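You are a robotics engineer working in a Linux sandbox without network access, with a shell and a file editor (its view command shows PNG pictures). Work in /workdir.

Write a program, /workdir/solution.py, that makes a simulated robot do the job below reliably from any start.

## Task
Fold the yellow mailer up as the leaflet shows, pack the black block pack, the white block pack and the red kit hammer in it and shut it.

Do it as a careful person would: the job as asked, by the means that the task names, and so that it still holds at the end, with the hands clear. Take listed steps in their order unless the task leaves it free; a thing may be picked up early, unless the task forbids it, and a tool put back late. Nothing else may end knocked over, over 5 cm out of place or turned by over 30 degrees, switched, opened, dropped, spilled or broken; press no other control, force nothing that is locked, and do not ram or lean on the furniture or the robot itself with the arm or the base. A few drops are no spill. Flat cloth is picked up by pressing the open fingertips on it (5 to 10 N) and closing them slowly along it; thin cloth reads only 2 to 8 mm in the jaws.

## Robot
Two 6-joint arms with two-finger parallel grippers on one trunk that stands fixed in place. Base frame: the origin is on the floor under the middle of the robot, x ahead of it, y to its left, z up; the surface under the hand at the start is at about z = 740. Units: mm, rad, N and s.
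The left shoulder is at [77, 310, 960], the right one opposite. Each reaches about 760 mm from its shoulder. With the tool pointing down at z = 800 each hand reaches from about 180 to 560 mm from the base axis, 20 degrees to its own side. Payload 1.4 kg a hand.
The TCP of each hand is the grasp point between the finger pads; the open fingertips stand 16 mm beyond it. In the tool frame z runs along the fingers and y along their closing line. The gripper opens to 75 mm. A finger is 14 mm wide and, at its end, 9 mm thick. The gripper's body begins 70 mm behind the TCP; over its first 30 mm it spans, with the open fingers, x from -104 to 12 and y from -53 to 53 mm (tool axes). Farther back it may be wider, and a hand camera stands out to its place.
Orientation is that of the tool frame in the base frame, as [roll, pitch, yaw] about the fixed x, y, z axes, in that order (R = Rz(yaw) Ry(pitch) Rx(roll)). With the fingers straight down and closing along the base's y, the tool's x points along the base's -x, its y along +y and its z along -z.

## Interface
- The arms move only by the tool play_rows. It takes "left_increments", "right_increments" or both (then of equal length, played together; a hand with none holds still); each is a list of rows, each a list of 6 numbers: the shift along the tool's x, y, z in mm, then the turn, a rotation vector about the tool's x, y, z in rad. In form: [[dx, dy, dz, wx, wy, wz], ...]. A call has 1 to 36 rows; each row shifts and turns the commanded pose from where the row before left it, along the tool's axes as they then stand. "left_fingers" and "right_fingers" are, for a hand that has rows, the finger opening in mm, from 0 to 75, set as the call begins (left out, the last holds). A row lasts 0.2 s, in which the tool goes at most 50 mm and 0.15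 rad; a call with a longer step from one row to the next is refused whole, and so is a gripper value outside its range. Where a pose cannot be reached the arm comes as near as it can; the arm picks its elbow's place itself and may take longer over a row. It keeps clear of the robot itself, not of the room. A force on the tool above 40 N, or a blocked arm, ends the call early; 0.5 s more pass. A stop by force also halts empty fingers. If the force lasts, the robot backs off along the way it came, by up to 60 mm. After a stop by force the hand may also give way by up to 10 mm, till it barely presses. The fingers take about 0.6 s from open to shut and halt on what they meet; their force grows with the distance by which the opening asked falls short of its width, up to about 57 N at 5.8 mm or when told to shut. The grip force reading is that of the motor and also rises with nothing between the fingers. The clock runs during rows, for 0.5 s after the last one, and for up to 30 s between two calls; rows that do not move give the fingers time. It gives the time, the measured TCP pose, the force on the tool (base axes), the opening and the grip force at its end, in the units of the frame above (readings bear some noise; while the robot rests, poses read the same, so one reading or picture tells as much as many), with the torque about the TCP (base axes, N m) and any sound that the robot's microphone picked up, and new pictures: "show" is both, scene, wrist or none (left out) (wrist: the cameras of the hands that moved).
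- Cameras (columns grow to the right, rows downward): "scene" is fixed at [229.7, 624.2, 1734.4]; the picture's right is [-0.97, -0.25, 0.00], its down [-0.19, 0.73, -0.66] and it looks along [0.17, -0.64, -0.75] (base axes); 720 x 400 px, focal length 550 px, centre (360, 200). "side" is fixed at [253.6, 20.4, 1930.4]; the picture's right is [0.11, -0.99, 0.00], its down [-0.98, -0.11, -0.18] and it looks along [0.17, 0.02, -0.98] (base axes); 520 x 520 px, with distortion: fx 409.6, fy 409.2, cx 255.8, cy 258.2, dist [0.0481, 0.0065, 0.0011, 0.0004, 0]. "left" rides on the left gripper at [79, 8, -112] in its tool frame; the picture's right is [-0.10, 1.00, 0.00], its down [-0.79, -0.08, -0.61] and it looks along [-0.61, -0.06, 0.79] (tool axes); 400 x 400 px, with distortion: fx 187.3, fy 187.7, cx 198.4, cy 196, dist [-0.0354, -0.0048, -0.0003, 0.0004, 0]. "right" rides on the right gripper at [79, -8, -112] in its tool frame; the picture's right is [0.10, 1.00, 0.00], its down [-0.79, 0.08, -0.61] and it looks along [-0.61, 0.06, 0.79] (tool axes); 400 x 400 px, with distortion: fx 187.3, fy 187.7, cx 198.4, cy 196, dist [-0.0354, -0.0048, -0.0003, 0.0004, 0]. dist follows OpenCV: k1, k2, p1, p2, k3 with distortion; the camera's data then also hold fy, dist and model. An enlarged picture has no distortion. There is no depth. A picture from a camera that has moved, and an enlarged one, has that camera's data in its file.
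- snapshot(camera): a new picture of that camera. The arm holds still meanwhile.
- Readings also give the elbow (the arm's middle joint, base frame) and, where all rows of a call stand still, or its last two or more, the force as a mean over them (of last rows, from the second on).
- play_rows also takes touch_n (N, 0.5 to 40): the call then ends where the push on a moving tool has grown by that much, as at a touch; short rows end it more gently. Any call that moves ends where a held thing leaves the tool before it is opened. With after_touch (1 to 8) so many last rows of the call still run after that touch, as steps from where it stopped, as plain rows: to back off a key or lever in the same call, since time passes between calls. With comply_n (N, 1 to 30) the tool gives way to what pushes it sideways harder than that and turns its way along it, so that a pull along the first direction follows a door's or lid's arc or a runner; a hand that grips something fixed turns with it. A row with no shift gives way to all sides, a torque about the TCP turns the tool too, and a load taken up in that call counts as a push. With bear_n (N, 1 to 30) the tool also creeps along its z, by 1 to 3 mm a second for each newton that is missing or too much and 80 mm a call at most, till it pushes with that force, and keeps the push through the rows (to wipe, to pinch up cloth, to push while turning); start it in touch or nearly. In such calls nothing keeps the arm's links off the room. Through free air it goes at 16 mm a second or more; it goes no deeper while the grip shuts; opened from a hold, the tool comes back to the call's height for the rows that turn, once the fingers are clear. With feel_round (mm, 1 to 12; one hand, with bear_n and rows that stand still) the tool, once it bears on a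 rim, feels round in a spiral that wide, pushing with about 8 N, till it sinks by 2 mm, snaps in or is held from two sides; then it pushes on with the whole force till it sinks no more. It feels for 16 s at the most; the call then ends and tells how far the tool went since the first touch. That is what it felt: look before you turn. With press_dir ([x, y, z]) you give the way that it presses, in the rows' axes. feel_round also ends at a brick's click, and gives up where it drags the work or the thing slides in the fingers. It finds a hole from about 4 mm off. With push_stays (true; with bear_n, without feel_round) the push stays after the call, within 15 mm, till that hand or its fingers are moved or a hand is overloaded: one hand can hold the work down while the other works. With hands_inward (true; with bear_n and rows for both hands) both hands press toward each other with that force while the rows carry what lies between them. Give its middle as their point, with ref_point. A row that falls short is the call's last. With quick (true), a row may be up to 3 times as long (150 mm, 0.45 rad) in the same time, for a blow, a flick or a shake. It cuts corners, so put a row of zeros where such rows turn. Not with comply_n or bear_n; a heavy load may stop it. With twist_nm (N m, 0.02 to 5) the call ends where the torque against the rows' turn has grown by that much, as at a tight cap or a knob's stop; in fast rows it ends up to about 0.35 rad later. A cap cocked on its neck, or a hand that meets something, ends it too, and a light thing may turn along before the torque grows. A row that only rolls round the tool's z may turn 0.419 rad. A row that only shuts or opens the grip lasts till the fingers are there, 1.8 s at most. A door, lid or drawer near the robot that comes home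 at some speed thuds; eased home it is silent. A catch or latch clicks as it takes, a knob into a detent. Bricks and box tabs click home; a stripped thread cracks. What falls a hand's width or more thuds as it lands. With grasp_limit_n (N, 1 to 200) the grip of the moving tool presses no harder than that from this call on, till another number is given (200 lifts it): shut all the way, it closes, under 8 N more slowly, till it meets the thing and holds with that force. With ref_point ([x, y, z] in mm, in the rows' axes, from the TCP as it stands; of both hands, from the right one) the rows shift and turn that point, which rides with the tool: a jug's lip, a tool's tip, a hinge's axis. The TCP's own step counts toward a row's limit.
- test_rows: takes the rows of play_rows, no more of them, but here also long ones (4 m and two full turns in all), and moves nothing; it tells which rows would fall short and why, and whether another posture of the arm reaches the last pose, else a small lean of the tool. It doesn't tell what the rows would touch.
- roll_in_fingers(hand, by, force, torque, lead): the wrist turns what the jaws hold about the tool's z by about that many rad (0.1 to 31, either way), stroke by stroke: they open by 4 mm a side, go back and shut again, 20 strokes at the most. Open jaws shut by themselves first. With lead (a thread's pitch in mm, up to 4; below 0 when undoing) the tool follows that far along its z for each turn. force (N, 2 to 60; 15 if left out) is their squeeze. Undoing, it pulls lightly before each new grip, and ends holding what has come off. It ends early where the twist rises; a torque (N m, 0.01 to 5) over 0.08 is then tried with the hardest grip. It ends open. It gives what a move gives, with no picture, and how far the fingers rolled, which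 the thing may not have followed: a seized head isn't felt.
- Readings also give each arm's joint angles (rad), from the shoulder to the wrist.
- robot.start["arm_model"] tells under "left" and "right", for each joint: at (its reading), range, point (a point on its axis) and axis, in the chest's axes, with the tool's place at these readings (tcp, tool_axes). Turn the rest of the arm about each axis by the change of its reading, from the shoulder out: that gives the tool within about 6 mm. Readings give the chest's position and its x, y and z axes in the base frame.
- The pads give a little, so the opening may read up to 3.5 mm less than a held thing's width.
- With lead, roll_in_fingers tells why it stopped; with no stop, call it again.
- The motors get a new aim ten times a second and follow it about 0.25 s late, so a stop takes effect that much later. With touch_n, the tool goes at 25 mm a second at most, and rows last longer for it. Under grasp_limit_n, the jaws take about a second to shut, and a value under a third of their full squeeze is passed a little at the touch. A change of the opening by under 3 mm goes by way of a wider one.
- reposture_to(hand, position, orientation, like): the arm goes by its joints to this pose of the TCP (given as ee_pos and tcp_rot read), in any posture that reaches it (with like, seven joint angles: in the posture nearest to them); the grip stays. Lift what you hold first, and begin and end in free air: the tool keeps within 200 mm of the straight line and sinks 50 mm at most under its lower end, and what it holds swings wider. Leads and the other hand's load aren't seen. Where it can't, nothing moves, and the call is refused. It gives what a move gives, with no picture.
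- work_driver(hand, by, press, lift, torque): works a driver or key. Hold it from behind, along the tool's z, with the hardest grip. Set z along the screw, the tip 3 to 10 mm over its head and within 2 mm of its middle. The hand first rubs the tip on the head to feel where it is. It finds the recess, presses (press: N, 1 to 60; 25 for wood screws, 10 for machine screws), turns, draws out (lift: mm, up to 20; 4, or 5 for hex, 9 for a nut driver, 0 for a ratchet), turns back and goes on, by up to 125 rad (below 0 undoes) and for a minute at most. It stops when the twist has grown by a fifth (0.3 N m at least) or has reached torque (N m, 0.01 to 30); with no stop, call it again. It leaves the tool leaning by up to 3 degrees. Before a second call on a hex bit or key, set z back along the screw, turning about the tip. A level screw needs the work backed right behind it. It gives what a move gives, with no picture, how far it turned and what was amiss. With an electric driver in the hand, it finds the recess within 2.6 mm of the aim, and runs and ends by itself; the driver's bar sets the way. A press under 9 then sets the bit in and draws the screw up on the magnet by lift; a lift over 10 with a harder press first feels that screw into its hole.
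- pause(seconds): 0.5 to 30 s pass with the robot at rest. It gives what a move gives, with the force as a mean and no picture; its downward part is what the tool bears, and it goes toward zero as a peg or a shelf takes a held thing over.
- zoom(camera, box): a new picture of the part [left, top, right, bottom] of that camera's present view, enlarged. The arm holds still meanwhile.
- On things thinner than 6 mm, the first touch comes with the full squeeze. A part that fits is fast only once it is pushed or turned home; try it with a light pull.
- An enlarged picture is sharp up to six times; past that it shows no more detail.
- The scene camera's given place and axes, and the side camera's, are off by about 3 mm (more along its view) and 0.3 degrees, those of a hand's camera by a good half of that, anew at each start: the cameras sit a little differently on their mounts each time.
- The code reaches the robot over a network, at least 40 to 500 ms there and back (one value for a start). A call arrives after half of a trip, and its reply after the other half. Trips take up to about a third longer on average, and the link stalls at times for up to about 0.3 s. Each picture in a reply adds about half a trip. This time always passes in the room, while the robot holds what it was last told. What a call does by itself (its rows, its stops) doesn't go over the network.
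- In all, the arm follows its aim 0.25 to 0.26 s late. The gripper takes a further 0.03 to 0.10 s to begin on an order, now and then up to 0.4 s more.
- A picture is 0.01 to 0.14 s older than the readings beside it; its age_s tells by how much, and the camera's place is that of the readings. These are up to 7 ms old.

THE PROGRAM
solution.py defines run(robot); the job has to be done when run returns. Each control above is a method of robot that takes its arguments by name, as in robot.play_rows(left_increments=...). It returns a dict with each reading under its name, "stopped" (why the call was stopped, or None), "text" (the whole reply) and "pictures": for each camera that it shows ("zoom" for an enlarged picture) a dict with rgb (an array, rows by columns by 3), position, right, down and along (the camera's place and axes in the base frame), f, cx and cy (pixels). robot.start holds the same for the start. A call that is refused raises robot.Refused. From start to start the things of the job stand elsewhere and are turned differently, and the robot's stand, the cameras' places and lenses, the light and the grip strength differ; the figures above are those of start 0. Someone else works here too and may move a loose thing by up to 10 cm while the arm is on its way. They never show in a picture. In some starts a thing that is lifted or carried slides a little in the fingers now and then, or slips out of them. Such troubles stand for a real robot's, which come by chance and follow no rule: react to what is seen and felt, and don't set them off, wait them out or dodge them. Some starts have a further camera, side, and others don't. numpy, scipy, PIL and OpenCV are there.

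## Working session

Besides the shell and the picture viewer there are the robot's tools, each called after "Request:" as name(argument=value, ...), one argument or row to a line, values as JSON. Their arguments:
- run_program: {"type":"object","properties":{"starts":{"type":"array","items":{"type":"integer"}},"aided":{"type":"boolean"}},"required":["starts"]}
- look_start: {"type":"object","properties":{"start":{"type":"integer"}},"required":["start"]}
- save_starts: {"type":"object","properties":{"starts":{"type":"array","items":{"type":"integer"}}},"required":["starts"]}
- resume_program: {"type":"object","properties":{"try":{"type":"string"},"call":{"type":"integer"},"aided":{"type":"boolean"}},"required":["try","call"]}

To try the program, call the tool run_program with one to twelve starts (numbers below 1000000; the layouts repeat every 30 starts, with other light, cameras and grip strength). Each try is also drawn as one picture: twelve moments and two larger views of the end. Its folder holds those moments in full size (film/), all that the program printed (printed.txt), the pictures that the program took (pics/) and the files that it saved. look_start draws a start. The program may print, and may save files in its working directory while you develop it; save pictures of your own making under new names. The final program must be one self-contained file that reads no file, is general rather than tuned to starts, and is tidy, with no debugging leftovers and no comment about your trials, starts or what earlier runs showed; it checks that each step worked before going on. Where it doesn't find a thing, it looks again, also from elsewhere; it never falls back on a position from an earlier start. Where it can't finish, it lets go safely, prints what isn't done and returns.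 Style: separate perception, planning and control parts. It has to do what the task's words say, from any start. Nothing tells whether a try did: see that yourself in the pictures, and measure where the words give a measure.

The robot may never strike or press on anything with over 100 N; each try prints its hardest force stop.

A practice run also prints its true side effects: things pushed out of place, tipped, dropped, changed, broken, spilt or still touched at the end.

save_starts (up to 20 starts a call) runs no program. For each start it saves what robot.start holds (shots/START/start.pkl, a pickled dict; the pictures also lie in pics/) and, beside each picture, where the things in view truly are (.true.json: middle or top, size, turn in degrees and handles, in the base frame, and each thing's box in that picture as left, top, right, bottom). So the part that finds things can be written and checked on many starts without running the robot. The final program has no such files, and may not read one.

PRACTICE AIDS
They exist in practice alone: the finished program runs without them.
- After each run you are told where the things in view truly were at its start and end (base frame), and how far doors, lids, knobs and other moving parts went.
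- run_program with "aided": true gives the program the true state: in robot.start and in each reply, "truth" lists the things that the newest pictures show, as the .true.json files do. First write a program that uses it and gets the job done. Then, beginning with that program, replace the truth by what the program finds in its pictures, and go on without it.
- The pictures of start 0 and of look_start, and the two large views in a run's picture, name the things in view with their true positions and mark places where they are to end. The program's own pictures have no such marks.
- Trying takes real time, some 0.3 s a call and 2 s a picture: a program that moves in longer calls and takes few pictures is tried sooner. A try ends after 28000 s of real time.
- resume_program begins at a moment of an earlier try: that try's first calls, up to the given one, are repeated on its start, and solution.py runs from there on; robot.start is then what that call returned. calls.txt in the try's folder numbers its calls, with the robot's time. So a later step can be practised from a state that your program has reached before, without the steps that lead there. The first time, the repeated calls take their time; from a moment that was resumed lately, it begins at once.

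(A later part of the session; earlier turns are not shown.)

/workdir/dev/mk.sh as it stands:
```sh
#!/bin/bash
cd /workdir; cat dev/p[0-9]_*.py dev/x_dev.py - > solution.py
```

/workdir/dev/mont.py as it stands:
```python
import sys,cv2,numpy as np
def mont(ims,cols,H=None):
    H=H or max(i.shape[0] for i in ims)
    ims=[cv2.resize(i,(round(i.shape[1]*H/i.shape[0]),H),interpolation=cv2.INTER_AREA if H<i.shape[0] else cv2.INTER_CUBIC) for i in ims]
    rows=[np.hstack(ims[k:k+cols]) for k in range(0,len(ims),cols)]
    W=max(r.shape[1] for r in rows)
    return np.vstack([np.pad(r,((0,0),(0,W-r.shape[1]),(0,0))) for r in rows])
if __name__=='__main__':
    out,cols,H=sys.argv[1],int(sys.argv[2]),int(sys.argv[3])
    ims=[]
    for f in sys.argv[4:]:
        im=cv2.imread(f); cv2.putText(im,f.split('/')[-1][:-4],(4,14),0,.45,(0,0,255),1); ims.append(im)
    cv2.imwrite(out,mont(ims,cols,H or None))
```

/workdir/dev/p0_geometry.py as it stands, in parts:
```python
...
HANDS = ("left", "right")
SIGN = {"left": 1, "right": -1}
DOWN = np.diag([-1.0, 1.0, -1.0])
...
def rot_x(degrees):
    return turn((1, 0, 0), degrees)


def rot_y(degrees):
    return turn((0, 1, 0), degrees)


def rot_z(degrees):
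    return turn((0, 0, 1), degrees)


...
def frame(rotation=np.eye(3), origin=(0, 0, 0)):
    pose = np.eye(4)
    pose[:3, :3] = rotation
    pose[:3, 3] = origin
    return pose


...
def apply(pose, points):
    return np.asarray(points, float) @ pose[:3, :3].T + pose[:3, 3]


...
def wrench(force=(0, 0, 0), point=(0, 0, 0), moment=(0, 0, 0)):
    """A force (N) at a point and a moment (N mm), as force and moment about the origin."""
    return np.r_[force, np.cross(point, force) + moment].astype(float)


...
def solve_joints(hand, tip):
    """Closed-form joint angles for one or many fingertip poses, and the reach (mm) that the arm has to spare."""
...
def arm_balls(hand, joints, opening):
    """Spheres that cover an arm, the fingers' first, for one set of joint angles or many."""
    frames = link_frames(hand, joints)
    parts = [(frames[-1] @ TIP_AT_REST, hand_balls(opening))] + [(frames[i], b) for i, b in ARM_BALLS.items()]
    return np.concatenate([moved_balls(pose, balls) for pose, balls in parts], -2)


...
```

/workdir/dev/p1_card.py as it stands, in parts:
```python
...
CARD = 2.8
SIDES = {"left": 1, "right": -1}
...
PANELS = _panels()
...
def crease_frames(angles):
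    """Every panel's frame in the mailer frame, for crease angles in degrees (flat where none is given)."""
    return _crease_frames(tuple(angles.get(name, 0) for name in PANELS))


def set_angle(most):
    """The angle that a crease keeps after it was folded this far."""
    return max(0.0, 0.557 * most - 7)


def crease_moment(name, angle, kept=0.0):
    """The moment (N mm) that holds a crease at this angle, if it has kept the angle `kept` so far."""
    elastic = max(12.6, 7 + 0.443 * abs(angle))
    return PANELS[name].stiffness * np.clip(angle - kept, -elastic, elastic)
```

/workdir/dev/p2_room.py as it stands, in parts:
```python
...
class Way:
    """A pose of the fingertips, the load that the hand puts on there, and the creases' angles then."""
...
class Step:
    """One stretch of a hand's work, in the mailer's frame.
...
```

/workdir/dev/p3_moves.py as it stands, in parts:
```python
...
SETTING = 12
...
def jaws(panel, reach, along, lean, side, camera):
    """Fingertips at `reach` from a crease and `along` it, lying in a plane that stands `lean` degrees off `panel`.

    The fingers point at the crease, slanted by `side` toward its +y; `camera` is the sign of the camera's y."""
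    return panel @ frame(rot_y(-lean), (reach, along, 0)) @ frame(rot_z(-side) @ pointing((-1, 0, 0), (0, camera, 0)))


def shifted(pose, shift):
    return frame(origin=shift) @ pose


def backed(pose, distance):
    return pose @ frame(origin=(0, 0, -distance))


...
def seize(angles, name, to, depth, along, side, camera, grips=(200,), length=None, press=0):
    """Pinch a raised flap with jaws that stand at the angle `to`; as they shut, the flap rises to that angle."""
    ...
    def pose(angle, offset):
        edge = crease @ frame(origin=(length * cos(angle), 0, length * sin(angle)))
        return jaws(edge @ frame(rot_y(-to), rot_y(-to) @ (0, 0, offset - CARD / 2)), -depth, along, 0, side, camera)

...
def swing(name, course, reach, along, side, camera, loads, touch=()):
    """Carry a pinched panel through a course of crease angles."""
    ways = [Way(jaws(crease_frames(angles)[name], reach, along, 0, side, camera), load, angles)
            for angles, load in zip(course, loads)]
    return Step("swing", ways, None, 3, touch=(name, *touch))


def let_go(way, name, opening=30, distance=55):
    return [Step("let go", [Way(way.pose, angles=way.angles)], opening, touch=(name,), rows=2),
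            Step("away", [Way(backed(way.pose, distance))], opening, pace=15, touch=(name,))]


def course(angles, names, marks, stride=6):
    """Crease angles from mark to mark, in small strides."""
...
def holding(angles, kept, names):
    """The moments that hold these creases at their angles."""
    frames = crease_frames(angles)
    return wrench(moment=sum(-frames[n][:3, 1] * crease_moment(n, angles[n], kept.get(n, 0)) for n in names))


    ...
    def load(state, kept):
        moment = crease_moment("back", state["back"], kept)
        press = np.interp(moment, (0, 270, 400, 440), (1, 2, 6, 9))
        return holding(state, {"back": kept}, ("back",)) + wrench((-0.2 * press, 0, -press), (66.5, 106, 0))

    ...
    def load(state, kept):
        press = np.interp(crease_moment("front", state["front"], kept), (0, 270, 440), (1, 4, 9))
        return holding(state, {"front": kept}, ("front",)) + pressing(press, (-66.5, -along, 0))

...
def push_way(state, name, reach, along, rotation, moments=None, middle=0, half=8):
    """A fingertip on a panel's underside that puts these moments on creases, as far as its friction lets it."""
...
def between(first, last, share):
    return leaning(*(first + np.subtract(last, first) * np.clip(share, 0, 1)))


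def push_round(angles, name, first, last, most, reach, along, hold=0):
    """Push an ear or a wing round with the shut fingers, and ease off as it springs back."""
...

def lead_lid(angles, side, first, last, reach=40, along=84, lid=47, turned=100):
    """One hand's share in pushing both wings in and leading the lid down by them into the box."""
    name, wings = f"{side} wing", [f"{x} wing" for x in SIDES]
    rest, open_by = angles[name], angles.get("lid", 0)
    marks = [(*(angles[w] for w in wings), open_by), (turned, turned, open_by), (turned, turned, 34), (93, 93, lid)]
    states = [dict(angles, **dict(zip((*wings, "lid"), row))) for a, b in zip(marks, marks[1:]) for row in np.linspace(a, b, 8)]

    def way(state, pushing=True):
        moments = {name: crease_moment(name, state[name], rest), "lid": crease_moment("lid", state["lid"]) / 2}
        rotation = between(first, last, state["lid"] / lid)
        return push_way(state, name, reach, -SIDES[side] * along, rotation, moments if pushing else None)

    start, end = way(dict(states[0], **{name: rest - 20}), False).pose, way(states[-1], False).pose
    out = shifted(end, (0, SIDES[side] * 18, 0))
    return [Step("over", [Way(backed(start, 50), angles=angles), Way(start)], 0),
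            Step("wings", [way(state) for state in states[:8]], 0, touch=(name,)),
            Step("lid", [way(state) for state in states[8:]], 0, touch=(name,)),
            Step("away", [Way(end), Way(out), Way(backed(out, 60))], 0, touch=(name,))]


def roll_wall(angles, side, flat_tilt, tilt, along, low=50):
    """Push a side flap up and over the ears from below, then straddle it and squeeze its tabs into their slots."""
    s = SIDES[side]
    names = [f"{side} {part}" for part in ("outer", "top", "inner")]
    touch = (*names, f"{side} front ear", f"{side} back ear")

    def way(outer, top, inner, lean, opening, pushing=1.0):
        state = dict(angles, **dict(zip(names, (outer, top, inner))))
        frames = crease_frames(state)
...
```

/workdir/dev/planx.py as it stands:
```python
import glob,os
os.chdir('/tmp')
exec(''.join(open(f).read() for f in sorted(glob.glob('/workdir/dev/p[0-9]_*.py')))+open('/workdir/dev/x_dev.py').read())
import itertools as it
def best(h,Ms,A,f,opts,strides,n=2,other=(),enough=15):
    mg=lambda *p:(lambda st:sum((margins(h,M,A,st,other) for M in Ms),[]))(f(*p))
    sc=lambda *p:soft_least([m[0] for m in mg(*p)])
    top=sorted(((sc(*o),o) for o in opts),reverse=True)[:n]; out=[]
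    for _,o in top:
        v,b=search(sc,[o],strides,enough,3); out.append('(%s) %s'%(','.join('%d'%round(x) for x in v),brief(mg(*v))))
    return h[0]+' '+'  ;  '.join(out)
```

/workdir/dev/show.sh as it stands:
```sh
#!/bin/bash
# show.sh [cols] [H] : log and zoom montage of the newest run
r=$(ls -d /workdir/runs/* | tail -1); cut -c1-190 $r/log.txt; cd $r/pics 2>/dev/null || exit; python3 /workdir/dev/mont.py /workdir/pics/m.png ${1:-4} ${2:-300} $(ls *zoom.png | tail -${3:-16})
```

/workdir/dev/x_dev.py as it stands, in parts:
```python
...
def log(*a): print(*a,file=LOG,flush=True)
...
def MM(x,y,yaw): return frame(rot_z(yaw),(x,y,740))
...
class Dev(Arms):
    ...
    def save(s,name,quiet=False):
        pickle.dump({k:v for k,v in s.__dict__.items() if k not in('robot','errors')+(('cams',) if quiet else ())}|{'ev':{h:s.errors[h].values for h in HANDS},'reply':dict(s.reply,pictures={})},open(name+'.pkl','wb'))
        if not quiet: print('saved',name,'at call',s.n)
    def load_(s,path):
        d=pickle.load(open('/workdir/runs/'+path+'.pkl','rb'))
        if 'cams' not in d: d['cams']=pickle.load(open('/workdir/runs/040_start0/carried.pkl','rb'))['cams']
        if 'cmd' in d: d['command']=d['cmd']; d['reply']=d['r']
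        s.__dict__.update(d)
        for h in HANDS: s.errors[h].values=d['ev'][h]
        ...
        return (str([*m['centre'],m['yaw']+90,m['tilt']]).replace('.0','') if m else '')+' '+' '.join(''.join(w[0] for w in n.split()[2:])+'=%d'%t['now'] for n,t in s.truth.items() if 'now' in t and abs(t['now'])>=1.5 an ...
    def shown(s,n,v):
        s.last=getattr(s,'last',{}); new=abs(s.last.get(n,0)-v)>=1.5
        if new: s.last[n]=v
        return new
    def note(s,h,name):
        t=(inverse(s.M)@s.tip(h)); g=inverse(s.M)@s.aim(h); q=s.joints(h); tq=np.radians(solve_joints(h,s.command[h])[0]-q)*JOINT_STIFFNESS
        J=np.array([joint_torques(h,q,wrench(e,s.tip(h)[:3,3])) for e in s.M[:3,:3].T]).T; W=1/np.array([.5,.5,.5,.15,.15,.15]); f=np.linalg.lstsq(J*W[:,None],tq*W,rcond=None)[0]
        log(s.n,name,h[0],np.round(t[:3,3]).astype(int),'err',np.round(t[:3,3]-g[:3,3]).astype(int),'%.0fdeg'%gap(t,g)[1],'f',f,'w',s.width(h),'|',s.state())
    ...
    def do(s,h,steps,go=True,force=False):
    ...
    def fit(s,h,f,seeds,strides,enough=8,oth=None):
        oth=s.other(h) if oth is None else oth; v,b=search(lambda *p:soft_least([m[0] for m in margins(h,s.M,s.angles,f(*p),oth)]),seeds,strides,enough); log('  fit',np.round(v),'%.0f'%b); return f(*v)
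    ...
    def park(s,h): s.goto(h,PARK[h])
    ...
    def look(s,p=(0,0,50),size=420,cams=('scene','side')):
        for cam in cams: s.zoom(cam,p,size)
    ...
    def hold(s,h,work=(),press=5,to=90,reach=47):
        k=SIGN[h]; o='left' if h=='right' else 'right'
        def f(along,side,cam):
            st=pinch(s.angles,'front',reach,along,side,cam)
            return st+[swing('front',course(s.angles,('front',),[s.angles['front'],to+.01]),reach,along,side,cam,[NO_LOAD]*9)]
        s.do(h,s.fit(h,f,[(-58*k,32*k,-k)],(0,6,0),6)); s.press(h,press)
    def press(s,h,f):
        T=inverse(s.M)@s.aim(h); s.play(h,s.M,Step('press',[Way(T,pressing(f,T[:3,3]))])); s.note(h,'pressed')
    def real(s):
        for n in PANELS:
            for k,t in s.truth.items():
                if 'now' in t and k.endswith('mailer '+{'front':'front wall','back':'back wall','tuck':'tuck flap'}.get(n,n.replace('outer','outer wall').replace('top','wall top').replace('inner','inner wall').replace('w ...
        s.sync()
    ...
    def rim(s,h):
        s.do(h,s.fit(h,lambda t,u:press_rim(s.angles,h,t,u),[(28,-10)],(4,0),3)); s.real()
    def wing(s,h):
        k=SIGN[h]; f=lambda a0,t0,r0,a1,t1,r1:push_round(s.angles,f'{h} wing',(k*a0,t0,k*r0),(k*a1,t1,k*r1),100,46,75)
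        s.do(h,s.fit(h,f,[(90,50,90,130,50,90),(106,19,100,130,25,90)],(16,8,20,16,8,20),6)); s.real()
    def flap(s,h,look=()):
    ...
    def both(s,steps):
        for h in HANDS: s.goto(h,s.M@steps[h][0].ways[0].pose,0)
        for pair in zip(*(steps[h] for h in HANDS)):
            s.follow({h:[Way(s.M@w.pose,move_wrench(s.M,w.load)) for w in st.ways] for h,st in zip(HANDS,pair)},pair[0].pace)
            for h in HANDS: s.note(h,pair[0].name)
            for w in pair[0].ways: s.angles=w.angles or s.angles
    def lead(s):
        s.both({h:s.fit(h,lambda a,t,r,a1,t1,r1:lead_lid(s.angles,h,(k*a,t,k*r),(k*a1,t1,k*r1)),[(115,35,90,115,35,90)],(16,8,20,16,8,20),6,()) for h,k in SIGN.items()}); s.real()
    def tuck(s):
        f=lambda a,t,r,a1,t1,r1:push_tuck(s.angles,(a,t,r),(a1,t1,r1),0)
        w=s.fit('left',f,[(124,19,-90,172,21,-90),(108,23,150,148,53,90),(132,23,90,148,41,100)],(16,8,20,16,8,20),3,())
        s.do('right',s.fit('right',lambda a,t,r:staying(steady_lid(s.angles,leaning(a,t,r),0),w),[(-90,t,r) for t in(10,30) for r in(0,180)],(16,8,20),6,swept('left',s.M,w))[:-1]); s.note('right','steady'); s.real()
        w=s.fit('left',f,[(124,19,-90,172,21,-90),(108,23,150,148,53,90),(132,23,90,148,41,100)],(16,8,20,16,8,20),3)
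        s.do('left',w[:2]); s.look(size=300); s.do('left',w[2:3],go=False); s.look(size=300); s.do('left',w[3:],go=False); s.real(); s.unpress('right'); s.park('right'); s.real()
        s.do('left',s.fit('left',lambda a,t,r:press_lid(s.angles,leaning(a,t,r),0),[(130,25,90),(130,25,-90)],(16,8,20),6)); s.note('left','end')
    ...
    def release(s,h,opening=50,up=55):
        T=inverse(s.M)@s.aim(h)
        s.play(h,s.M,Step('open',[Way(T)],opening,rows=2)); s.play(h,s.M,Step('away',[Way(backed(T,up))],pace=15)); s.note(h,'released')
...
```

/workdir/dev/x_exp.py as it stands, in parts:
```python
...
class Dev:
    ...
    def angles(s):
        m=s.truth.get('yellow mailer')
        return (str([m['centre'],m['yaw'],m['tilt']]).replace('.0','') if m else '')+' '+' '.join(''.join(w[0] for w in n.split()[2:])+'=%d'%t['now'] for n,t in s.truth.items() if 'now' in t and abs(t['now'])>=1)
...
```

```bash
cd /workdir; dev/show.sh 4 300 4
```

```text
  fit [106  19 100 130  25  90] 6
255 push r [  44 -108  156] err [20 -7  7] 4deg f [-1.7  5.5 -2.3] w 0.1 | [399, -154, 746, -10, 4] rlw=31 lfe=89 lwt=78 fw=91 liw=100 low=89 rwt=83 lbe=89 l=11 rbe=89
256 back r [  47 -138  151] err [ 3 -1  2] 1deg f [-0.2  0.5 -1.1] w 0.1 | [398, -155, 746, -11, 4] rlw=16 row=89 riw=95
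259 pressed l [-73  64  48] err [-1  2  0] 0deg f [ 0.2 -0.3 -0.3] w 2.3 | [398, -154, 745, -10, 3] bw=91 l=1 rfe=89
261 released l [-74  92  91] err [-1  1 -4] 1deg f [-0.1  0.4  1.3] w 49.8 | [396, -154, 741, -10, 0] 
  fit [ 58. -26.   1.] 6
265 down r [-64 -58  53] err [2 0 4] 1deg f [ 0.5  1.4 -4.8] w 36.2 | [396, -154, 741, -10, 0] rlw=12
266 close r [-65 -59  51] err [ 0 -1  3] 0deg f [ 0.5  1.1 -3.3] w 2.2 | [398, -154, 742, -10, 0] 
267 swing r [-67 -60  51] err [ 1 -2  3] 1deg f [ 0.7  1.4 -4.2] w 2.2 | [399, -155, 745, -10, 3] 
268 pressed r [-67 -59  51] err [ 1 -1  3] 0deg f [ 0.5  1.3 -8.7] w 2.2 | [399, -155, 745, -10, 3] 
  fit [106.  50.  90. 130.  50.  90.] 6
271 push l [ 33 107 154] err [17  8  7] 3deg f [-2.  -4.8 -0.8] w 0.2 | [399, -156, 745, -11, 3] llw=45 l=8
272 back l [ 37 135 150] err [ 2 -1  3] 1deg f [-0.4  0.2 -0.3] w 0.2 | [397, -154, 745, -10, 3] llw=24
275 pressed r [-69 -58  51] err [ 0 -1  3] 0deg f [ 0.8  1.4 -4.2] w 2.2 | [397, -155, 745, -10, 3] l=1
277 released r [-74 -84  98] err [-3 -3  0] 1deg f [ 0.5  0.8 -1.2] w 50.4 | [395, -154, 741, -10, 0] 
{'back': 91.1, 'lid': 1.5, 'left wing': 20.5, 'right wing': 12.4}
  fit [115  35  90 115  35  90] 9
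  fit [115  35  90 115  35  90] 7
283 over l [ 73 140 160] err [1 2 3] 0deg f [ 0.4 -1.  -1. ] w 0.2 | [395, -154, 741, -10, 0] llw=20
283 over r [  78 -137  161] err [ 1 -1  4] 1deg f [ 0.5  1.  -1.8] w 0.0 | [395, -154, 741, -10, 0] 
284 wings l [ 19  86 165] err [ -2 -14  10] 4deg f [ 0.2 -1.6 -0.9] w 0.2 | [344, -157, 742, -14, 0] l=3
284 wings r [ 20 -92 162] err [0 8 7] 3deg f [ 0.3  2.5 -1.8] w 0.0 | [344, -157, 742, -14, 0] 
285 lid l [-29  90 109] err [ -5 -17  10] 4deg f [ 0.3 -0.4 -1. ] w 0.2 | [287, -151, 741, -16, 0] l=1
285 lid r [-29 -95 107] err [-5 11  8] 3deg f [ 0.7  1.9 -2.8] w 0.0 | [287, -151, 741, -16, 0] 
286 away l [-38 156 146] err [ 1  1 -2] 0deg f [-0.3  0.2  0.6] w 0.2 | [287, -151, 741, -16, 0] 
286 away r [ -40 -156  147] err [-1 -1 -1] 1deg f [ 0.4  0.4 -0.1] w 0.0 | [287, -151, 741, -16, 0] 
{'back': 91.1, 'lid': 1.5, 'left wing': 20.4, 'right wing': 12.6}
```

```bash
cd /workdir; python3 - <<'E'
p='/workdir/dev/p3_moves.py'; s=open(p).read()
i=s.index('def lead_lid')
s=s[:i]+'''def crease_wing(angles, side, first, last, most=124, reach=44, along=48):
    """Push a wing of the lid well round. The lid gives way at first, and must be back up when the wing nears the rim."""
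    name = f"{side} wing"
    kept, rest = set_angle(most), angles.get(name, 0)

    def way(angle, kept=None, give=0):
        state = dict(angles, lid=give, **{name: angle})
        moments = None if kept is None else {name: crease_moment(name, angle, kept), "lid": 5 * give}
        way = push_way(state, name, reach, -SIDES[side] * along, between(first, last, angle / most), moments)
        way.angles = dict(state, lid=give / 2)
        return way

    start, end = way(rest - 17).pose, way(kept - 20).pose
    beside = shifted(start, 26 * crease_frames(angles)[name][:3, 0])
    there = [way(a, rest, np.interp(a, (0, 15, 45, 80, 105), (6, 24, 20, 4, 0))) for a in np.linspace(rest, most, 20)]
    return [Step("over", [Way(backed(beside, 50), angles=angles), Way(backed(beside, 25)), Way(beside), Way(start)], 0),
            Step("push", there, 0, touch=(name,)),
            Step("back", [way(a, kept) for a in np.linspace(most, kept, 6)], 0, touch=(name,)),
            Step("away", [Way(end), Way(backed(end, 60))], 0, pace=15, touch=(name,))]


'''+s[i:]
s=s.replace("def lead_lid(angles, side, first, last, reach=40, along=84, lid=47, turned=100)","def lead_lid(angles, side, first, last, reach=40, along=90, lid=56, turned=100)")
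open(p,'w').write(s)
p='/workdir/dev/x_dev.py'; s=open(p).read()
s=s.replace("push_round(s.angles,f'{h} wing',(k*a0,t0,k*r0),(k*a1,t1,k*r1),100,46,75)","crease_wing(s.angles,h,(k*a0,t0,k*r0),(k*a1,t1,k*r1))")
s=s.replace("s.do(h,s.fit(h,f,[(90,50,90,130,50,90),(106,19,100,130,25,90)],(16,8,20,16,8,20),6)); s.real()","""st=s.fit(h,f,[(106,42,85,130,50,90),(106,19,100,130,25,90),(106,42,85,150,50,90)],(16,8,20,16,8,20),4); w=st[1].ways
        s.do(h,[st[0]]+[Step('push',w[i:i+4],0,touch=st[1].touch) for i in range(0,20,4)]+st[2:]); s.real()""")
open(p,'w').write(s)
E
cat > /tmp/a.py <<'E'
exec(open('/workdir/dev/planx.py').read())
A={'front':90,'back':88,'left front ear':90,'left back ear':90,'left outer':90,'left top':80,'left inner':100,'right front ear':90,'right back ear':90,'right outer':90,'right top':80,'right inner':100}
M=MM(400,-150,-10)
for h,k in SIGN.items():
    print(best(h,[M],A,lambda a0,t0,r0,a1,t1,r1:crease_wing(A,h,(k*a0,t0,k*r0),(k*a1,t1,k*r1)),[(106,42,85,130,50,90),(106,19,100,130,25,90),(106,42,85,150,50,90)],(16,8,20,16,8,20),3,enough=6))
A.update({'left wing':60,'right wing':60,'lid':3})
for h,k in SIGN.items():
    print(best(h,[M],A,lambda a,t,r,a1,t1,r1:lead_lid(A,h,(k*a,t,k*r),(k*a1,t1,k*r1)),[(115,35,90,115,35,90)],(16,8,20,16,8,20),1,enough=6))
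E
python3 /tmp/a.py
```

```text
l (94,72,85,118,50,90) 6 left wing@push | 10 left wing@back  ;  (98,58,85,106,50,90) 6 left wing@push | 8 left wing@over  ;  (174,19,120,130,25,90) -8 left wing@over | 0 left wing@push
r (98,50,80,118,54,90) 6 right wing@push | 9 right wing@over  ;  (98,50,80,106,52,90) 6 right wing@push | 9 right wing@over  ;  (90,21,85,130,41,70) 6 right wing@push | 8 reach@over
l (115,35,90,115,35,90) 11 left wing@lid | 11 left wing@wings
r (115,35,90,115,35,90) 11 right wing@lid | 11 right wing@wings
```

```bash
cd /workdir; sed -i 's/\[(106,42,85,130,50,90),(106,19,100,130,25,90),(106,42,85,150,50,90)\],(16,8,20,16,8,20),4)/[(98,58,85,112,50,90),(98,50,80,112,52,90)],(16,8,20,16,8,20),3)/' dev/x_dev.py; dev/mk.sh <<'E'
def run(robot):
    d=Dev(robot); d.load_('073_start0/caught'); d.last={}; d.real()
    d.wing('right'); d.park('right'); d.press('left',0); d.release('left'); d.park('left'); d.real()
    d.hold('right',to=91); d.real(); d.wing('left'); d.park('left'); d.press('right',0); d.release('right'); d.park('right'); d.real(); d.save('wings')
    log({k:v for k,v in d.angles.items() if k in('lid','left wing','right wing','back')})
    if min(d.angles['left wing'],d.angles['right wing'])<45: return
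    d.lead(); d.look(size=350); d.save('led')
    log({k:v for k,v in d.angles.items() if k in('lid','left wing','right wing','back')})
E
```

```text
(no output)
```

Request:
resume_program(
  try="073_start0",
  call=252,
  aided=true,
)

```text
start 0: the program ran to its end; ended at 766 s after 42 calls; force stops 0; side effects: none; picture: runs/075_start0/film.png
truly, at the start (base frame, mm): yellow mailer middle [382.0, -214.0, 741.0], turned -98.0 degrees; black block pack middle [414.0, 159.0, 756.0], turned -121.0 degrees; yellow mailer inside top [386.0, -214.0, 743.0], turned -98.0 degrees; white block pack middle [490.0, 122.0, 756.0], turned -118.0 degrees; red kit hammer middle [605.0, 65.0, 756.0], turned -26.0 degrees; black two-by-six brick middle [374.0, 441.0, 746.0], turned -91.0 degrees; black two-by-six brick middle [324.0, 438.0, 746.0], turned 92.0 degrees; yellow two-by-two brick middle [423.0, 453.0, 746.0], turned 95.0 degrees; white base plate middle [380.0, 579.0, 742.0], turned -88.0 degrees; black two-by-four brick middle [426.0, 395.0, 746.0], turned 86.0 degrees; yellow mailer front wall middle [282.0, -200.0, 741.0], turned to 0.0 degrees (shut 90.0, open 0.0); black two-by-four brick middle [374.0, 364.0, 746.0], turned 88.0 degrees; black two-by-four brick middle [324.0, 362.0, 746.0], turned -90.0 degrees; yellow mailer left front ear middle [302.0, -66.0, 741.0], turned to -0.0 degrees (shut 90.0, open 0.0); yellow mailer left outer wall middle [403.0, -71.0, 741.0], turned to 0.0 degrees (shut 90.0, open 0.0); black two-by-four brick middle [420.0, 329.0, 746.0], turned -88.0 degrees
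truly, at the end (base frame, mm): yellow mailer middle [392.0, -153.0, 741.0], turned -99.0 degrees; black block pack middle [414.0, 160.0, 756.0], turned -121.0 degrees; yellow mailer inside top [396.0, -154.0, 743.0], turned -99.0 degrees; white block pack middle [490.0, 122.0, 756.0], turned -118.0 degrees; red kit hammer middle [605.0, 66.0, 756.0], turned -26.0 degrees; yellow mailer left lid wing middle [448.0, -50.0, 877.0], turned to 59.7 degrees (shut 90.0, open 0.0); yellow mailer right lid wing middle [412.0, -267.0, 877.0], turned to 62.4 degrees (shut 90.0, open 0.0); yellow mailer right wall top middle [375.0, -257.0, 813.0], turned to 83.7 degrees (shut 90.0, open 0.0); yellow mailer left wall top middle [409.0, -49.0, 813.0], turned to 78.9 degrees (shut 90.0, open 0.0); yellow mailer right front ear middle [339.0, -251.0, 776.0], turned to 89.6 degrees (shut 90.0, open 0.0); yellow mailer right outer wall middle [375.0, -260.0, 777.0], turned to 89.7 degrees (shut 90.0, open 0.0); yellow mailer right inner wall middle [376.0, -253.0, 778.0], turned to 95.7 degrees (shut 90.0, open 0.0); yellow mailer left outer wall middle [409.0, -46.0, 777.0], turned to 89.7 degrees (shut 90.0, open 0.0); yellow mailer left inner wall middle [408.0, -53.0, 779.0], turned to 100.4 degrees (shut 90.0, open 0.0); yellow mailer left front ear middle [373.0, -44.0, 776.0], turned to 89.6 degrees (shut 90.0, open 0.0); yellow mailer right back ear middle [411.0, -263.0, 775.0], turned to 89.6 degrees (shut 90.0, open 0.0)
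truly, parts that move: yellow mailer front wall turns from 90 (shut) to 0 (open) degrees: 0 at the start, 0 to 89.8 on the way, 89.8 at the end; yellow mailer left front ear turns from 90 (shut) to 0 (open) degrees: -0 at the start, -0 to 89.6 on the way, 89.6 at the end; yellow mailer left outer wall turns from 90 (shut) to 0 (open) degrees: 0 at the start, 0 to 89.7 on the way, 89.7 at the end; yellow mailer right wall top turns from 90 (shut) to 0 (open) degrees: 83.5 at the start, 83.5 to 83.7 on the way, 83.7 at the end; yellow mailer right front ear turns from 90 (shut) to 0 (open) degrees: 89.6 at the start, 89.6 to 89.6 on the way, 89.6 at the end; yellow mailer left wall top turns from 90 (shut) to 0 (open) degrees: 79.4 at the start, 78.9 to 79.4 on the way, 78.9 at the end; yellow mailer left inner wall turns from 90 (shut) to 0 (open) degrees: 100 at the start, 100 to 100.4 on the way, 100.4 at the end; yellow mailer right inner wall turns from 90 (shut) to 0 (open) degrees: 95.8 at the start, 95.7 to 95.8 on the way, 95.7 at the end
saved wings at call 286
saved led at call 294
```

```bash
cd /workdir; dev/show.sh 4 300 2
```

```text
  fit [ 98  50  80 112  52  90] 6
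  TRANSIT 2
255 push r [  52 -148  115] err [ 5 -5  0] 2deg f [-1.4  1.5 -1.5] w 0.1 | [399, -155, 742, -10, 0] rlw=16 fw=87 lwt=79 liw=100 low=89 rwt=83 rbe=89 row=89 riw=95 lbe=89 rfe=89
256 push r [  30 -137  108] err [ 0 -3 -3] 1deg f [-1.2  2.  -0.7] w 0.1 | [399, -155, 742, -10, 0] rlw=44
257 push r [  23 -122  112] err [-3 -1 -5] 1deg f [-0.1  2.9  0.9] w 0.1 | [399, -155, 742, -10, 1] rlw=68
258 push r [ 22 -99 117] err [-3  1 -4] 1deg f [0.5 2.7 1.1] w 0.1 | [400, -154, 743, -10, 1] rlw=98
259 push r [ 29 -81 117] err [-1 -2 -5] 1deg f [ 1.1  4.5 -0.3] w 0.1 | [400, -154, 742, -9, 1] rlw=122 l=-2
260 back r [  37 -128  124] err [0 0 2] 0deg f [ 0.4  0.9 -0.9] w 0.1 | [400, -154, 742, -9, 1] rlw=62
263 pressed l [-73  62  49] err [0 1 1] 0deg f [ 0.1 -0.3 -0.5] w 2.3 | [400, -153, 742, -9, 0] bw=91
265 released l [-75  92  93] err [ 0  2 -2] 1deg f [-0.1  0.   0.7] w 50.1 | [400, -153, 741, -9, 0] 
  fit [ 58 -32   1] 9
269 down r [-68 -59  52] err [ 0 -1  4] 0deg f [ 1.   2.1 -5.3] w 35.9 | [400, -153, 741, -9, 0] 
270 close r [-68 -59  52] err [-1 -1  4] 0deg f [ 1.   2.1 -5.1] w 2.3 | [402, -154, 742, -9, 0] 
271 swing r [-63 -58  53] err [3 0 5] 1deg f [ 0.4  1.7 -4.5] w 2.3 | [406, -152, 742, -9, 1] 
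272 pressed r [-64 -58  51] err [2 0 3] 1deg f [ 0.2  1.1 -7.9] w 2.3 | [406, -152, 742, -9, 0] fw=89
  fit [ 98  58  85 112  50  90] 6
275 push l [ 46 147 110] err [ 6  5 -4] 1deg f [-1.7 -0.8 -0.6] w 0.0 | [405, -152, 741, -9, 0] llw=14
276 push l [ 22 136 107] err [-2  2 -1] 1deg f [-0.7 -2.5 -1.5] w 0.0 | [405, -152, 741, -9, 0] llw=41
277 push l [ 12 117 110] err [-8 -3 -4] 3deg f [ 0.3 -2.1  0.4] w 0.0 | [405, -152, 741, -9, 0] llw=68
278 push l [ 11  97 113] err [-8 -3 -6] 2deg f [ 0.9 -2.6  0.7] w 0.0 | [405, -152, 741, -9, 0] llw=92
279 push l [ 17  76 115] err [-6 -4 -5] 2deg f [ 1.3 -2.9 -0.1] w 0.0 | [405, -152, 741, -9, 0] llw=117
280 back l [ 31 128 122] err [1 1 2] 1deg f [ 0.  -0.7 -0.5] w 0.0 | [406, -153, 741, -9, 0] llw=59
283 pressed r [-68 -59  52] err [3 0 3] 1deg f [ 0.2  1.2 -3. ] w 2.3 | [406, -152, 742, -9, 0] 
285 released r [-73 -89  95] err [-3 -1  0] 1deg f [ 0.4  0.3 -0.3] w 50.3 | [406, -152, 741, -9, 0] 
{'back': 91.1, 'lid': 0.0, 'left wing': 59.7, 'right wing': 62.3}
  fit [115.  35.  90.  99.  27.  90.] 6
  fit [115.  35.  90. 103.  31.  80.] 6
289 over l [ 46 137 165] err [1 2 3] 0deg f [ 0.4 -1.  -1.1] w 0.0 | [406, -152, 741, -9, 0] 
289 over r [  43 -136  167] err [-1 -2  5] 1deg f [ 1.1  1.8 -2.5] w 0.0 | [406, -152, 741, -9, 0] 
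290 wings l [ 19  96 163] err [-3 -5  1] 2deg f [ 0.4 -2.3 -0.1] w 0.0 | [401, -150, 743, -9, 1] rlw=107 llw=98
290 wings r [ 21 -96 163] err [-2  5  2] 1deg f [ 0.2  1.7 -0.1] w 0.0 | [401, -150, 743, -9, 1] 
291 lid l [-35  96  93] err [-2 -9  5] 2deg f [ 0.2 -1.1 -1.2] w 0.0 | [392, -153, 741, -9, 0] llw=84 rlw=83
291 lid r [ -35 -100   93] err [-3  6  6] 2deg f [ 0.5  1.9 -2.9] w 0.0 | [392, -153, 741, -9, 0] 
292 away l [-36 151 137] err [ 1  1 -4] 1deg f [-0.   0.1  0.9] w 0.0 | [392, -153, 741, -9, 0] llw=59 rlw=62
292 away r [ -42 -157  138] err [-2 -2 -1] 1deg f [ 0.6  0.9 -0.3] w 0.0 | [392, -153, 741, -9, 0] 
{'back': 91.1, 'lid': np.float64(56.0), 'left wing': 59.7, 'right wing': 62.4}
```

View /workdir/pics/m.png

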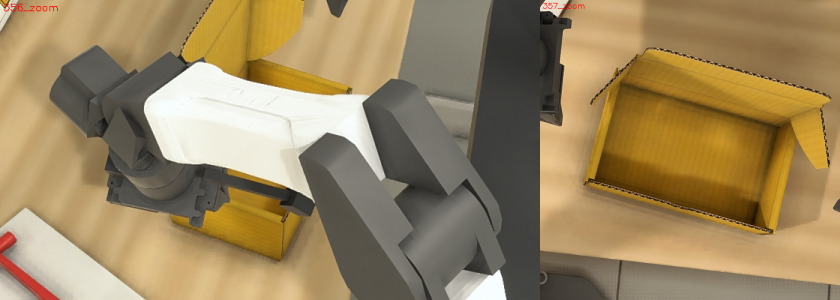

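```bash
cd /workdir; python3 - <<'E'
import pickle,numpy as np
for n in(289,290,291,292):
    D=pickle.load(open(f'runs/075_start0/a{n}.pkl','rb'))
    print(n,[(k[14:],v.get('axis'),v.get('pivot'),v['now']) for k,v in D['truth'].items() if 'lid' in k or 'back w' in k])
E
```

```text
289 [('right lid wing', [-0.01, 0.0, -1.0], [455.0, -259.0, 876.0], 62.3), ('left lid wing', [0.01, 0.0, 1.0], [486.0, -67.0, 876.0], 59.7), ('lid', [-0.16, -0.99, 0.0], [470.0, -163.0, 812.0], -1.4)]
290 [('right lid wing', [0.02, 0.01, -1.0], [449.0, -258.0, 876.0], 107.4), ('left lid wing', [-0.02, -0.01, 1.0], [479.0, -66.0, 878.0], 98.4), ('lid', [-0.16, -0.99, -0.01], [465.0, -161.0, 814.0], -0.1)]
291 [('left lid wing', [-0.05, 0.01, 1.0], [469.0, -67.0, 876.0], 84.0), ('right lid wing', [0.05, -0.01, -1.0], [438.0, -259.0, 876.0], 83.3)]
292 [('left lid wing', [-0.05, 0.01, 1.0], [469.0, -67.0, 876.0], 59.7), ('right lid wing', [0.05, -0.01, -1.0], [438.0, -259.0, 876.0], 62.4)]
```

```bash
cd /workdir; python3 - <<'E'
p='/workdir/dev/x_dev.py'; s=open(p).read()
s=s.replace("""    def shown(s,n,v):""","""    def lid(s):
        for k,t in s.truth.items():
            if 'lid wing' in k: return round(np.degrees(np.arcsin(-np.dot(t['axis'],s.M[:3,0])*np.sign(t['axis'][2]))))
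    def shown(s,n,v):""")
s=s.replace("""            for h in HANDS: s.note(h,pair[0].name)
""","""            for h in HANDS: s.note(h,pair[0].name)
            log('    lid',s.lid(),'want',(pair[0].ways[-1].angles or {}).get('lid'))
""")
i=s.index("    def lead(s):"); j=s.index("    def tuck(s):")
s=s[:i]+"""    def lead(s,**o):
        st={h:s.fit(h,lambda a,t,r,a1,t1,r1:lead_lid(s.angles,h,(k*a,t,k*r),(k*a1,t1,k*r1),**o),[(115,35,90,103,31,85)],(16,8,20,16,8,20),4,()) for h,k in SIGN.items()}
        s.both({h:x[:2]+[Step('lid',x[2].ways[i:i+3],0) for i in range(0,16,3)]+x[3:] for h,x in st.items()}); s.real()
"""+s[j:]
open(p,'w').write(s)
p='/workdir/dev/p3_moves.py'; s=open(p).read()
s=s.replace("(93, 93, lid)]","(turned - 8, turned - 8, lid)]")
open(p,'w').write(s)
E
dev/mk.sh <<'E'
def run(robot):
    d=Dev(robot); d.load_('075_start0/wings'); d.last={}; d.real()
    d.lead(turned=114,reach=46,along=84); d.look(size=350); d.save('led')
E
```

```text
(no output)
```

Request:
resume_program(
  try="075_start0",
  call=286,
  aided=true,
)

```text
start 0: the program ran to its end; ended at 774 s after 13 calls; force stops 0; side effects: none; picture: runs/076_start0/film.png
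truly, at the start (base frame, mm): yellow mailer middle [382.0, -214.0, 741.0], turned -98.0 degrees; black block pack middle [414.0, 159.0, 756.0], turned -121.0 degrees; yellow mailer inside top [386.0, -214.0, 743.0], turned -98.0 degrees; white block pack middle [490.0, 122.0, 756.0], turned -118.0 degrees; red kit hammer middle [605.0, 65.0, 756.0], turned -26.0 degrees; black two-by-six brick middle [374.0, 441.0, 746.0], turned -91.0 degrees; black two-by-six brick middle [324.0, 438.0, 746.0], turned 92.0 degrees; yellow two-by-two brick middle [423.0, 453.0, 746.0], turned 95.0 degrees; white base plate middle [380.0, 579.0, 742.0], turned -88.0 degrees; black two-by-four brick middle [426.0, 395.0, 746.0], turned 86.0 degrees; yellow mailer front wall middle [282.0, -200.0, 741.0], turned to 0.0 degrees (shut 90.0, open 0.0); black two-by-four brick middle [374.0, 364.0, 746.0], turned 88.0 degrees; black two-by-four brick middle [324.0, 362.0, 746.0], turned -90.0 degrees; yellow mailer left front ear middle [302.0, -66.0, 741.0], turned to -0.0 degrees (shut 90.0, open 0.0); yellow mailer left outer wall middle [403.0, -71.0, 741.0], turned to 0.0 degrees (shut 90.0, open 0.0); black two-by-four brick middle [420.0, 329.0, 746.0], turned -88.0 degrees
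truly, at the end (base frame, mm): yellow mailer middle [390.0, -154.0, 741.0], turned -98.0 degrees; black block pack middle [414.0, 160.0, 756.0], turned -121.0 degrees; yellow mailer inside top [394.0, -155.0, 743.0], turned -98.0 degrees; white block pack middle [490.0, 122.0, 756.0], turned -118.0 degrees; red kit hammer middle [605.0, 66.0, 756.0], turned -26.0 degrees; yellow mailer right wall top middle [376.0, -258.0, 813.0], turned to 83.7 degrees (shut 90.0, open 0.0); yellow mailer right lid wing middle [413.0, -265.0, 877.0], turned to 69.2 degrees (shut 90.0, open 0.0); yellow mailer left lid wing middle [444.0, -53.0, 877.0], turned to 66.1 degrees (shut 90.0, open 0.0); yellow mailer left wall top middle [405.0, -50.0, 813.0], turned to 78.9 degrees (shut 90.0, open 0.0); yellow mailer right outer wall middle [375.0, -262.0, 777.0], turned to 89.6 degrees (shut 90.0, open 0.0); yellow mailer right front ear middle [340.0, -253.0, 776.0], turned to 89.6 degrees (shut 90.0, open 0.0); yellow mailer right inner wall middle [376.0, -255.0, 778.0], turned to 95.7 degrees (shut 90.0, open 0.0); yellow mailer left outer wall middle [406.0, -47.0, 777.0], turned to 89.7 degrees (shut 90.0, open 0.0); yellow mailer left inner wall middle [405.0, -54.0, 779.0], turned to 100.4 degrees (shut 90.0, open 0.0); yellow mailer left front ear middle [369.0, -45.0, 776.0], turned to 89.6 degrees (shut 90.0, open 0.0); yellow mailer right back ear middle [411.0, -263.0, 775.0], turned to 89.6 degrees (shut 90.0, open 0.0)
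truly, parts that move: yellow mailer front wall turns from 90 (shut) to 0 (open) degrees: 0 at the start, 0 to 89.9 on the way, 89.9 at the end; yellow mailer left front ear turns from 90 (shut) to 0 (open) degrees: -0 at the start, -0 to 89.6 on the way, 89.6 at the end; yellow mailer left outer wall turns from 90 (shut) to 0 (open) degrees: 0 at the start, 0 to 89.7 on the way, 89.7 at the end; yellow mailer right wall top turns from 90 (shut) to 0 (open) degrees: 83.5 at the start, 83.5 to 83.7 on the way, 83.7 at the end; yellow mailer right front ear turns from 90 (shut) to 0 (open) degrees: 89.6 at the start, 89.6 to 89.6 on the way, 89.6 at the end; yellow mailer left wall top turns from 90 (shut) to 0 (open) degrees: 79.4 at the start, 78.9 to 79.4 on the way, 78.9 at the end; yellow mailer left inner wall turns from 90 (shut) to 0 (open) degrees: 100 at the start, 100 to 100.4 on the way, 100.4 at the end; yellow mailer right inner wall turns from 90 (shut) to 0 (open) degrees: 95.8 at the start, 95.7 to 95.8 on the way, 95.7 at the end
saved led at call 299
```

```bash
cd /workdir; dev/show.sh 4 300 2
```

```text
  fit [131.  35.  90.  95.  57.  85.] -1
  fit [131.  35.  90.  95.  57.  85.] -1
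289 over l [ 40 142 157] err [-1  4  1] 0deg f [ 0.6 -1.1 -0.9] w 0.0 | [405, -151, 741, -9, 0] rlw=62 llw=59 rwt=83 lwt=78 rbe=89 row=89 riw=95 lbe=89 low=89 liw=100
289 over r [  37 -139  160] err [-2 -1  5] 1deg f [ 1.7  1.8 -2.8] w 0.0 | [405, -151, 741, -9, 0] 
    lid 0 want None
290 wings l [ 15  83 158] err [-3 -5  2] 1deg f [ 0.7 -3.3 -0.8] w 0.0 | [396, -149, 744, -10, 1] rlw=126 llw=116
290 wings r [ 16 -83 159] err [-2  5  3] 2deg f [ 0.7  2.9 -1.4] w 0.0 | [396, -149, 744, -10, 1] 
    lid 1 want 0.0
291 lid l [  5  80 148] err [ 1 -7  2] 2deg f [-0.5 -1.8  0.3] w 0.0 | [392, -152, 741, -9, 0] rlw=124 llw=121 l=3
291 lid r [  3 -83 152] err [-1  5  6] 1deg f [ 1.1  3.9 -2.7] w 0.0 | [392, -152, 741, -9, 0] 
    lid 5 want 9.714285714285714
292 lid l [-10  78 140] err [ 2 -9 11] 2deg f [-0.1 -2.5 -1.6] w 0.0 | [389, -153, 741, -8, 0] llw=115 rlw=118 rfe=89
292 lid r [-13 -80 136] err [-1  7  7] 2deg f [ 0.8  2.7 -2.5] w 0.0 | [389, -153, 741, -8, 0] 
    lid 6 want 24.285714285714285
293 lid l [-22  76 125] err [ -1 -10  10] 2deg f [ 0.2 -1.5 -1.1] w 0.0 | [389, -155, 741, -8, 0] llw=108 rlw=107
293 lid r [-24 -82 120] err [-4  5  5] 2deg f [ 1.1  3.1 -1.9] w 0.0 | [389, -155, 741, -8, 0] 
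    lid 5 want 34.0
294 lid l [-29  81 106] err [-2 -9  6] 2deg f [ 0.1 -1.  -0.6] w 0.0 | [389, -154, 741, -9, 0] llw=94 rlw=101
294 lid r [-31 -85 104] err [-5  5  4] 1deg f [ 1.1  2.8 -1.8] w 0.0 | [389, -154, 741, -9, 0] 
    lid 3 want 43.42857142857143
295 lid l [-32  86  87] err [-2 -5  3] 1deg f [ 0.3 -1.7 -0.6] w 0.0 | [390, -155, 741, -8, 0] llw=84 rlw=88
295 lid r [-34 -86  89] err [-4  5  4] 1deg f [ 1.   1.7 -1.3] w 0.0 | [390, -155, 741, -8, 0] 
    lid 2 want 52.85714285714286
296 lid l [-33  87  82] err [-3 -5  3] 1deg f [ 0.3 -1.4 -0.5] w 0.0 | [391, -154, 742, -8, 0] llw=73 rlw=85
296 lid r [-33 -88  82] err [-2  4  3] 1deg f [ 0.6  1.6 -1. ] w 0.0 | [391, -154, 742, -8, 0] 
    lid 2 want 56.0
297 away l [-34 160 108] err [ 1  0 -4] 1deg f [-0.1  0.6  1. ] w 0.0 | [390, -154, 741, -8, 0] rlw=69 llw=66
297 away r [ -37 -159  113] err [-2  1  1] 0deg f [ 0.5 -0.1 -0.3] w 0.0 | [390, -154, 741, -8, 0] 
    lid 2 want None
```

```bash
cd /workdir
python3 - <<'E'
p='/workdir/dev/p3_moves.py'; s=open(p).read()
i=s.index('def lead_lid'); j=s.index('def roll_wall')
s=s[:i]+'''def crease_tuck(angles, along, side, camera, most, lid, to=28, depth=38):
    """Pinch the tuck and bend it over, leaning the lid back meanwhile."""
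    reach = PANELS["tuck"].length - depth
    over = course(angles, ("tuck", "lid"), [(to, angles.get("lid", 0)), (most, lid)])
    kept = set_angle(most) + 8
    back = course(angles, ("tuck", "lid"), [(most, lid), (kept, 0)], 10)[1:]

    def load(state, kept):
        frames = crease_frames(state)
        push = (crease_moment("lid", state["lid"]) - crease_moment("tuck", state["tuck"], kept)) / PANELS["lid"].length
        return holding(state, {"tuck": kept}, ("tuck",)) + wrench(push * frames["lid"][:3, 2], frames["tuck"][:3, 3])

    there, home = (swing("tuck", part, reach, along, side, camera, [load(state, k) for state in part], ("lid",))
                   for part, k in ((over, 0), (back, kept)))
    there.hold = SETTING
    return (seize(angles, "tuck", to, depth, along, side, camera) + [there, home]
            + let_go(home.ways[-1], "tuck", 40, depth + 15))


def lead_lid(angles, side, lean, first, last, reach=44, along=80, lid=56, inward=10):
    """One hand's share in leading the lid down: one finger pushes a wing in, the other bears on the lid's back."""
    s, name = SIDES[side], f"{side} wing"
    opening = reach + 2

    def way(angle, inward, behind, load=0.0):
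        turned = 90 + np.degrees(np.arctan2(inward, reach))
        state = dict(angles, lid=angle, **{f"{x} wing": max(turned, angles[f"{x} wing"]) for x in SIDES})
        panel = crease_frames(state)["lid"]
        pitch = np.interp(angle, (0, lid), (first, last))
        rotation = rot_y(-pitch) @ rot_x(-s * lean) @ DOWN @ rot_z(-90 * s)
        back = apply(panel, (along, s * (98 - inward + 7), -CARD / 2 - behind))
        rear = opening / 2 * rotation[:, 1] * np.sign(rotation[0, 1])
        force = (0, -s * crease_moment(name, state[name], angles[name]) / reach, 0) + load * panel[:3, 2]
        return Way(frame(rotation, back - rear), wrench(force, back - rear), state)

    start, top, end = way(0, -38, 9), angles.get("lid", 0), way(lid, inward, 0)
    free = way(lid, -26, 8).pose
    touch = (name, "lid")
    return [Step("over", [Way(backed(start.pose, 30), angles=angles), Way(start.pose)], opening),
            Step("wings", [way(top, x, 9) for x in np.linspace(-30, inward + 4, 6)], opening, pace=7, touch=touch),
            Step("lid", [way(a, inward + 4 * (1 - a / lid), 0, 1) for a in np.linspace(top + 2, lid, 10)], opening,
                 pace=7, touch=touch, rows=22),
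            Step("away", [Way(end.pose), Way(free), Way(backed(free, 30))], opening, touch=touch)]


'''+s[j:]
open(p,'w').write(s)
E
cat > /tmp/a.py <<'E'
exec(open('/workdir/dev/planx.py').read())
A={'front':90,'back':90,'left front ear':90,'left back ear':90,'left outer':90,'left top':80,'left inner':100,'right front ear':90,'right back ear':90,'right outer':90,'right top':80,'right inner':100,'tuck':0,'lid':0}
M=MM(400,-150,-10)
A.update({'left wing':60,'right wing':60})
for h,k in SIGN.items():
  o='left' if h=='right' else 'right'; P=M@jaws(crease_frames(A)['front'],47,58*k,0,-32*k,k); oth=arm_balls(o,solve_joints(o,P)[0],3)
  for most,lid in((85,-10),(95,-15)):
    print(most,best(h,[M],A,lambda a,sd,c:crease_tuck(A,a,sd,c,most,lid),[(a,sd,c) for a in(-40,0,40) for sd in(-30,0,30) for c in(-1,1)],(10,10,0),2,oth,enough=8))
A['tuck']=52
for h,k in SIGN.items():
    print(best(h,[M],A,lambda l,a,b:lead_lid(A,h,l,a,b),[(55,0,40),(65,0,50)],(8,8,8),2,enough=8))
    for st in lead_lid(A,h,58,0,45): print(st.name,st.ways[-1].pose[:3,3],st.ways[-1].pose[:3,0],st.ways[-1].pose[:3,2],st.ways[-1].load[:3])
E
python3 /tmp/a.py
```

```text
85 l (70,-30,1) 5 tuck@squeeze | 9 tuck@close  ;  (150,-30,-1) 12 reach@squeeze | 12 reach@swing
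95 l (70,-30,1) 5 tuck@squeeze | 9 tuck@close  ;  (40,-30,-1) 0 left wing@swing | 0 reach@squeeze
85 r (-100,30,1) 10 right wing@swing | 12 tuck@squeeze  ;  (-35,40,-1) 4 tuck@squeeze | 9 tuck@close
95 r (-48,18,1) 2 tuck@squeeze | 7 right wing@swing  ;  (-65,50,-1) 5 tuck@squeeze | 9 tuck@close
l (49,30,36) 6 reach@lid | 6 reach@away  ;  (49,48,38) 6 left wing@wings | 6 lid@lid
over [ 53.9 143.  152.4] [-0.  -0.5  0.8] [ 0.  -0.8 -0.5] [0. 0. 0.]
wings [ 53.9  91.  152.4] [-0.  -0.5  0.8] [ 0.  -0.8 -0.5] [ 0.  -3.5  0. ]
lid [-15.3  95.  102. ] [-0.6 -0.5  0.6] [ 0.4 -0.8 -0.4] [-0.6 -3.1 -0.8]
away [-22.1 156.4 119.9] [-0.6 -0.5  0.6] [ 0.4 -0.8 -0.4] [0. 0. 0.]
r (51,8,32) 9 lid@away | 9 lid@lid  ;  (41,4,34) 9 right wing@wings | 10 right top@away
over [  53.9 -143.   152.4] [-0.   0.5  0.8] [ 0.   0.8 -0.5] [0. 0. 0.]
wings [ 53.9 -91.  152.4] [-0.   0.5  0.8] [ 0.   0.8 -0.5] [0.  3.5 0. ]
lid [-15.3 -95.  102. ] [-0.6  0.5  0.6] [ 0.4  0.8 -0.4] [-0.6  3.1 -0.8]
away [ -22.1 -156.4  119.9] [-0.6  0.5  0.6] [ 0.4  0.8 -0.4] [0. 0. 0.]
```

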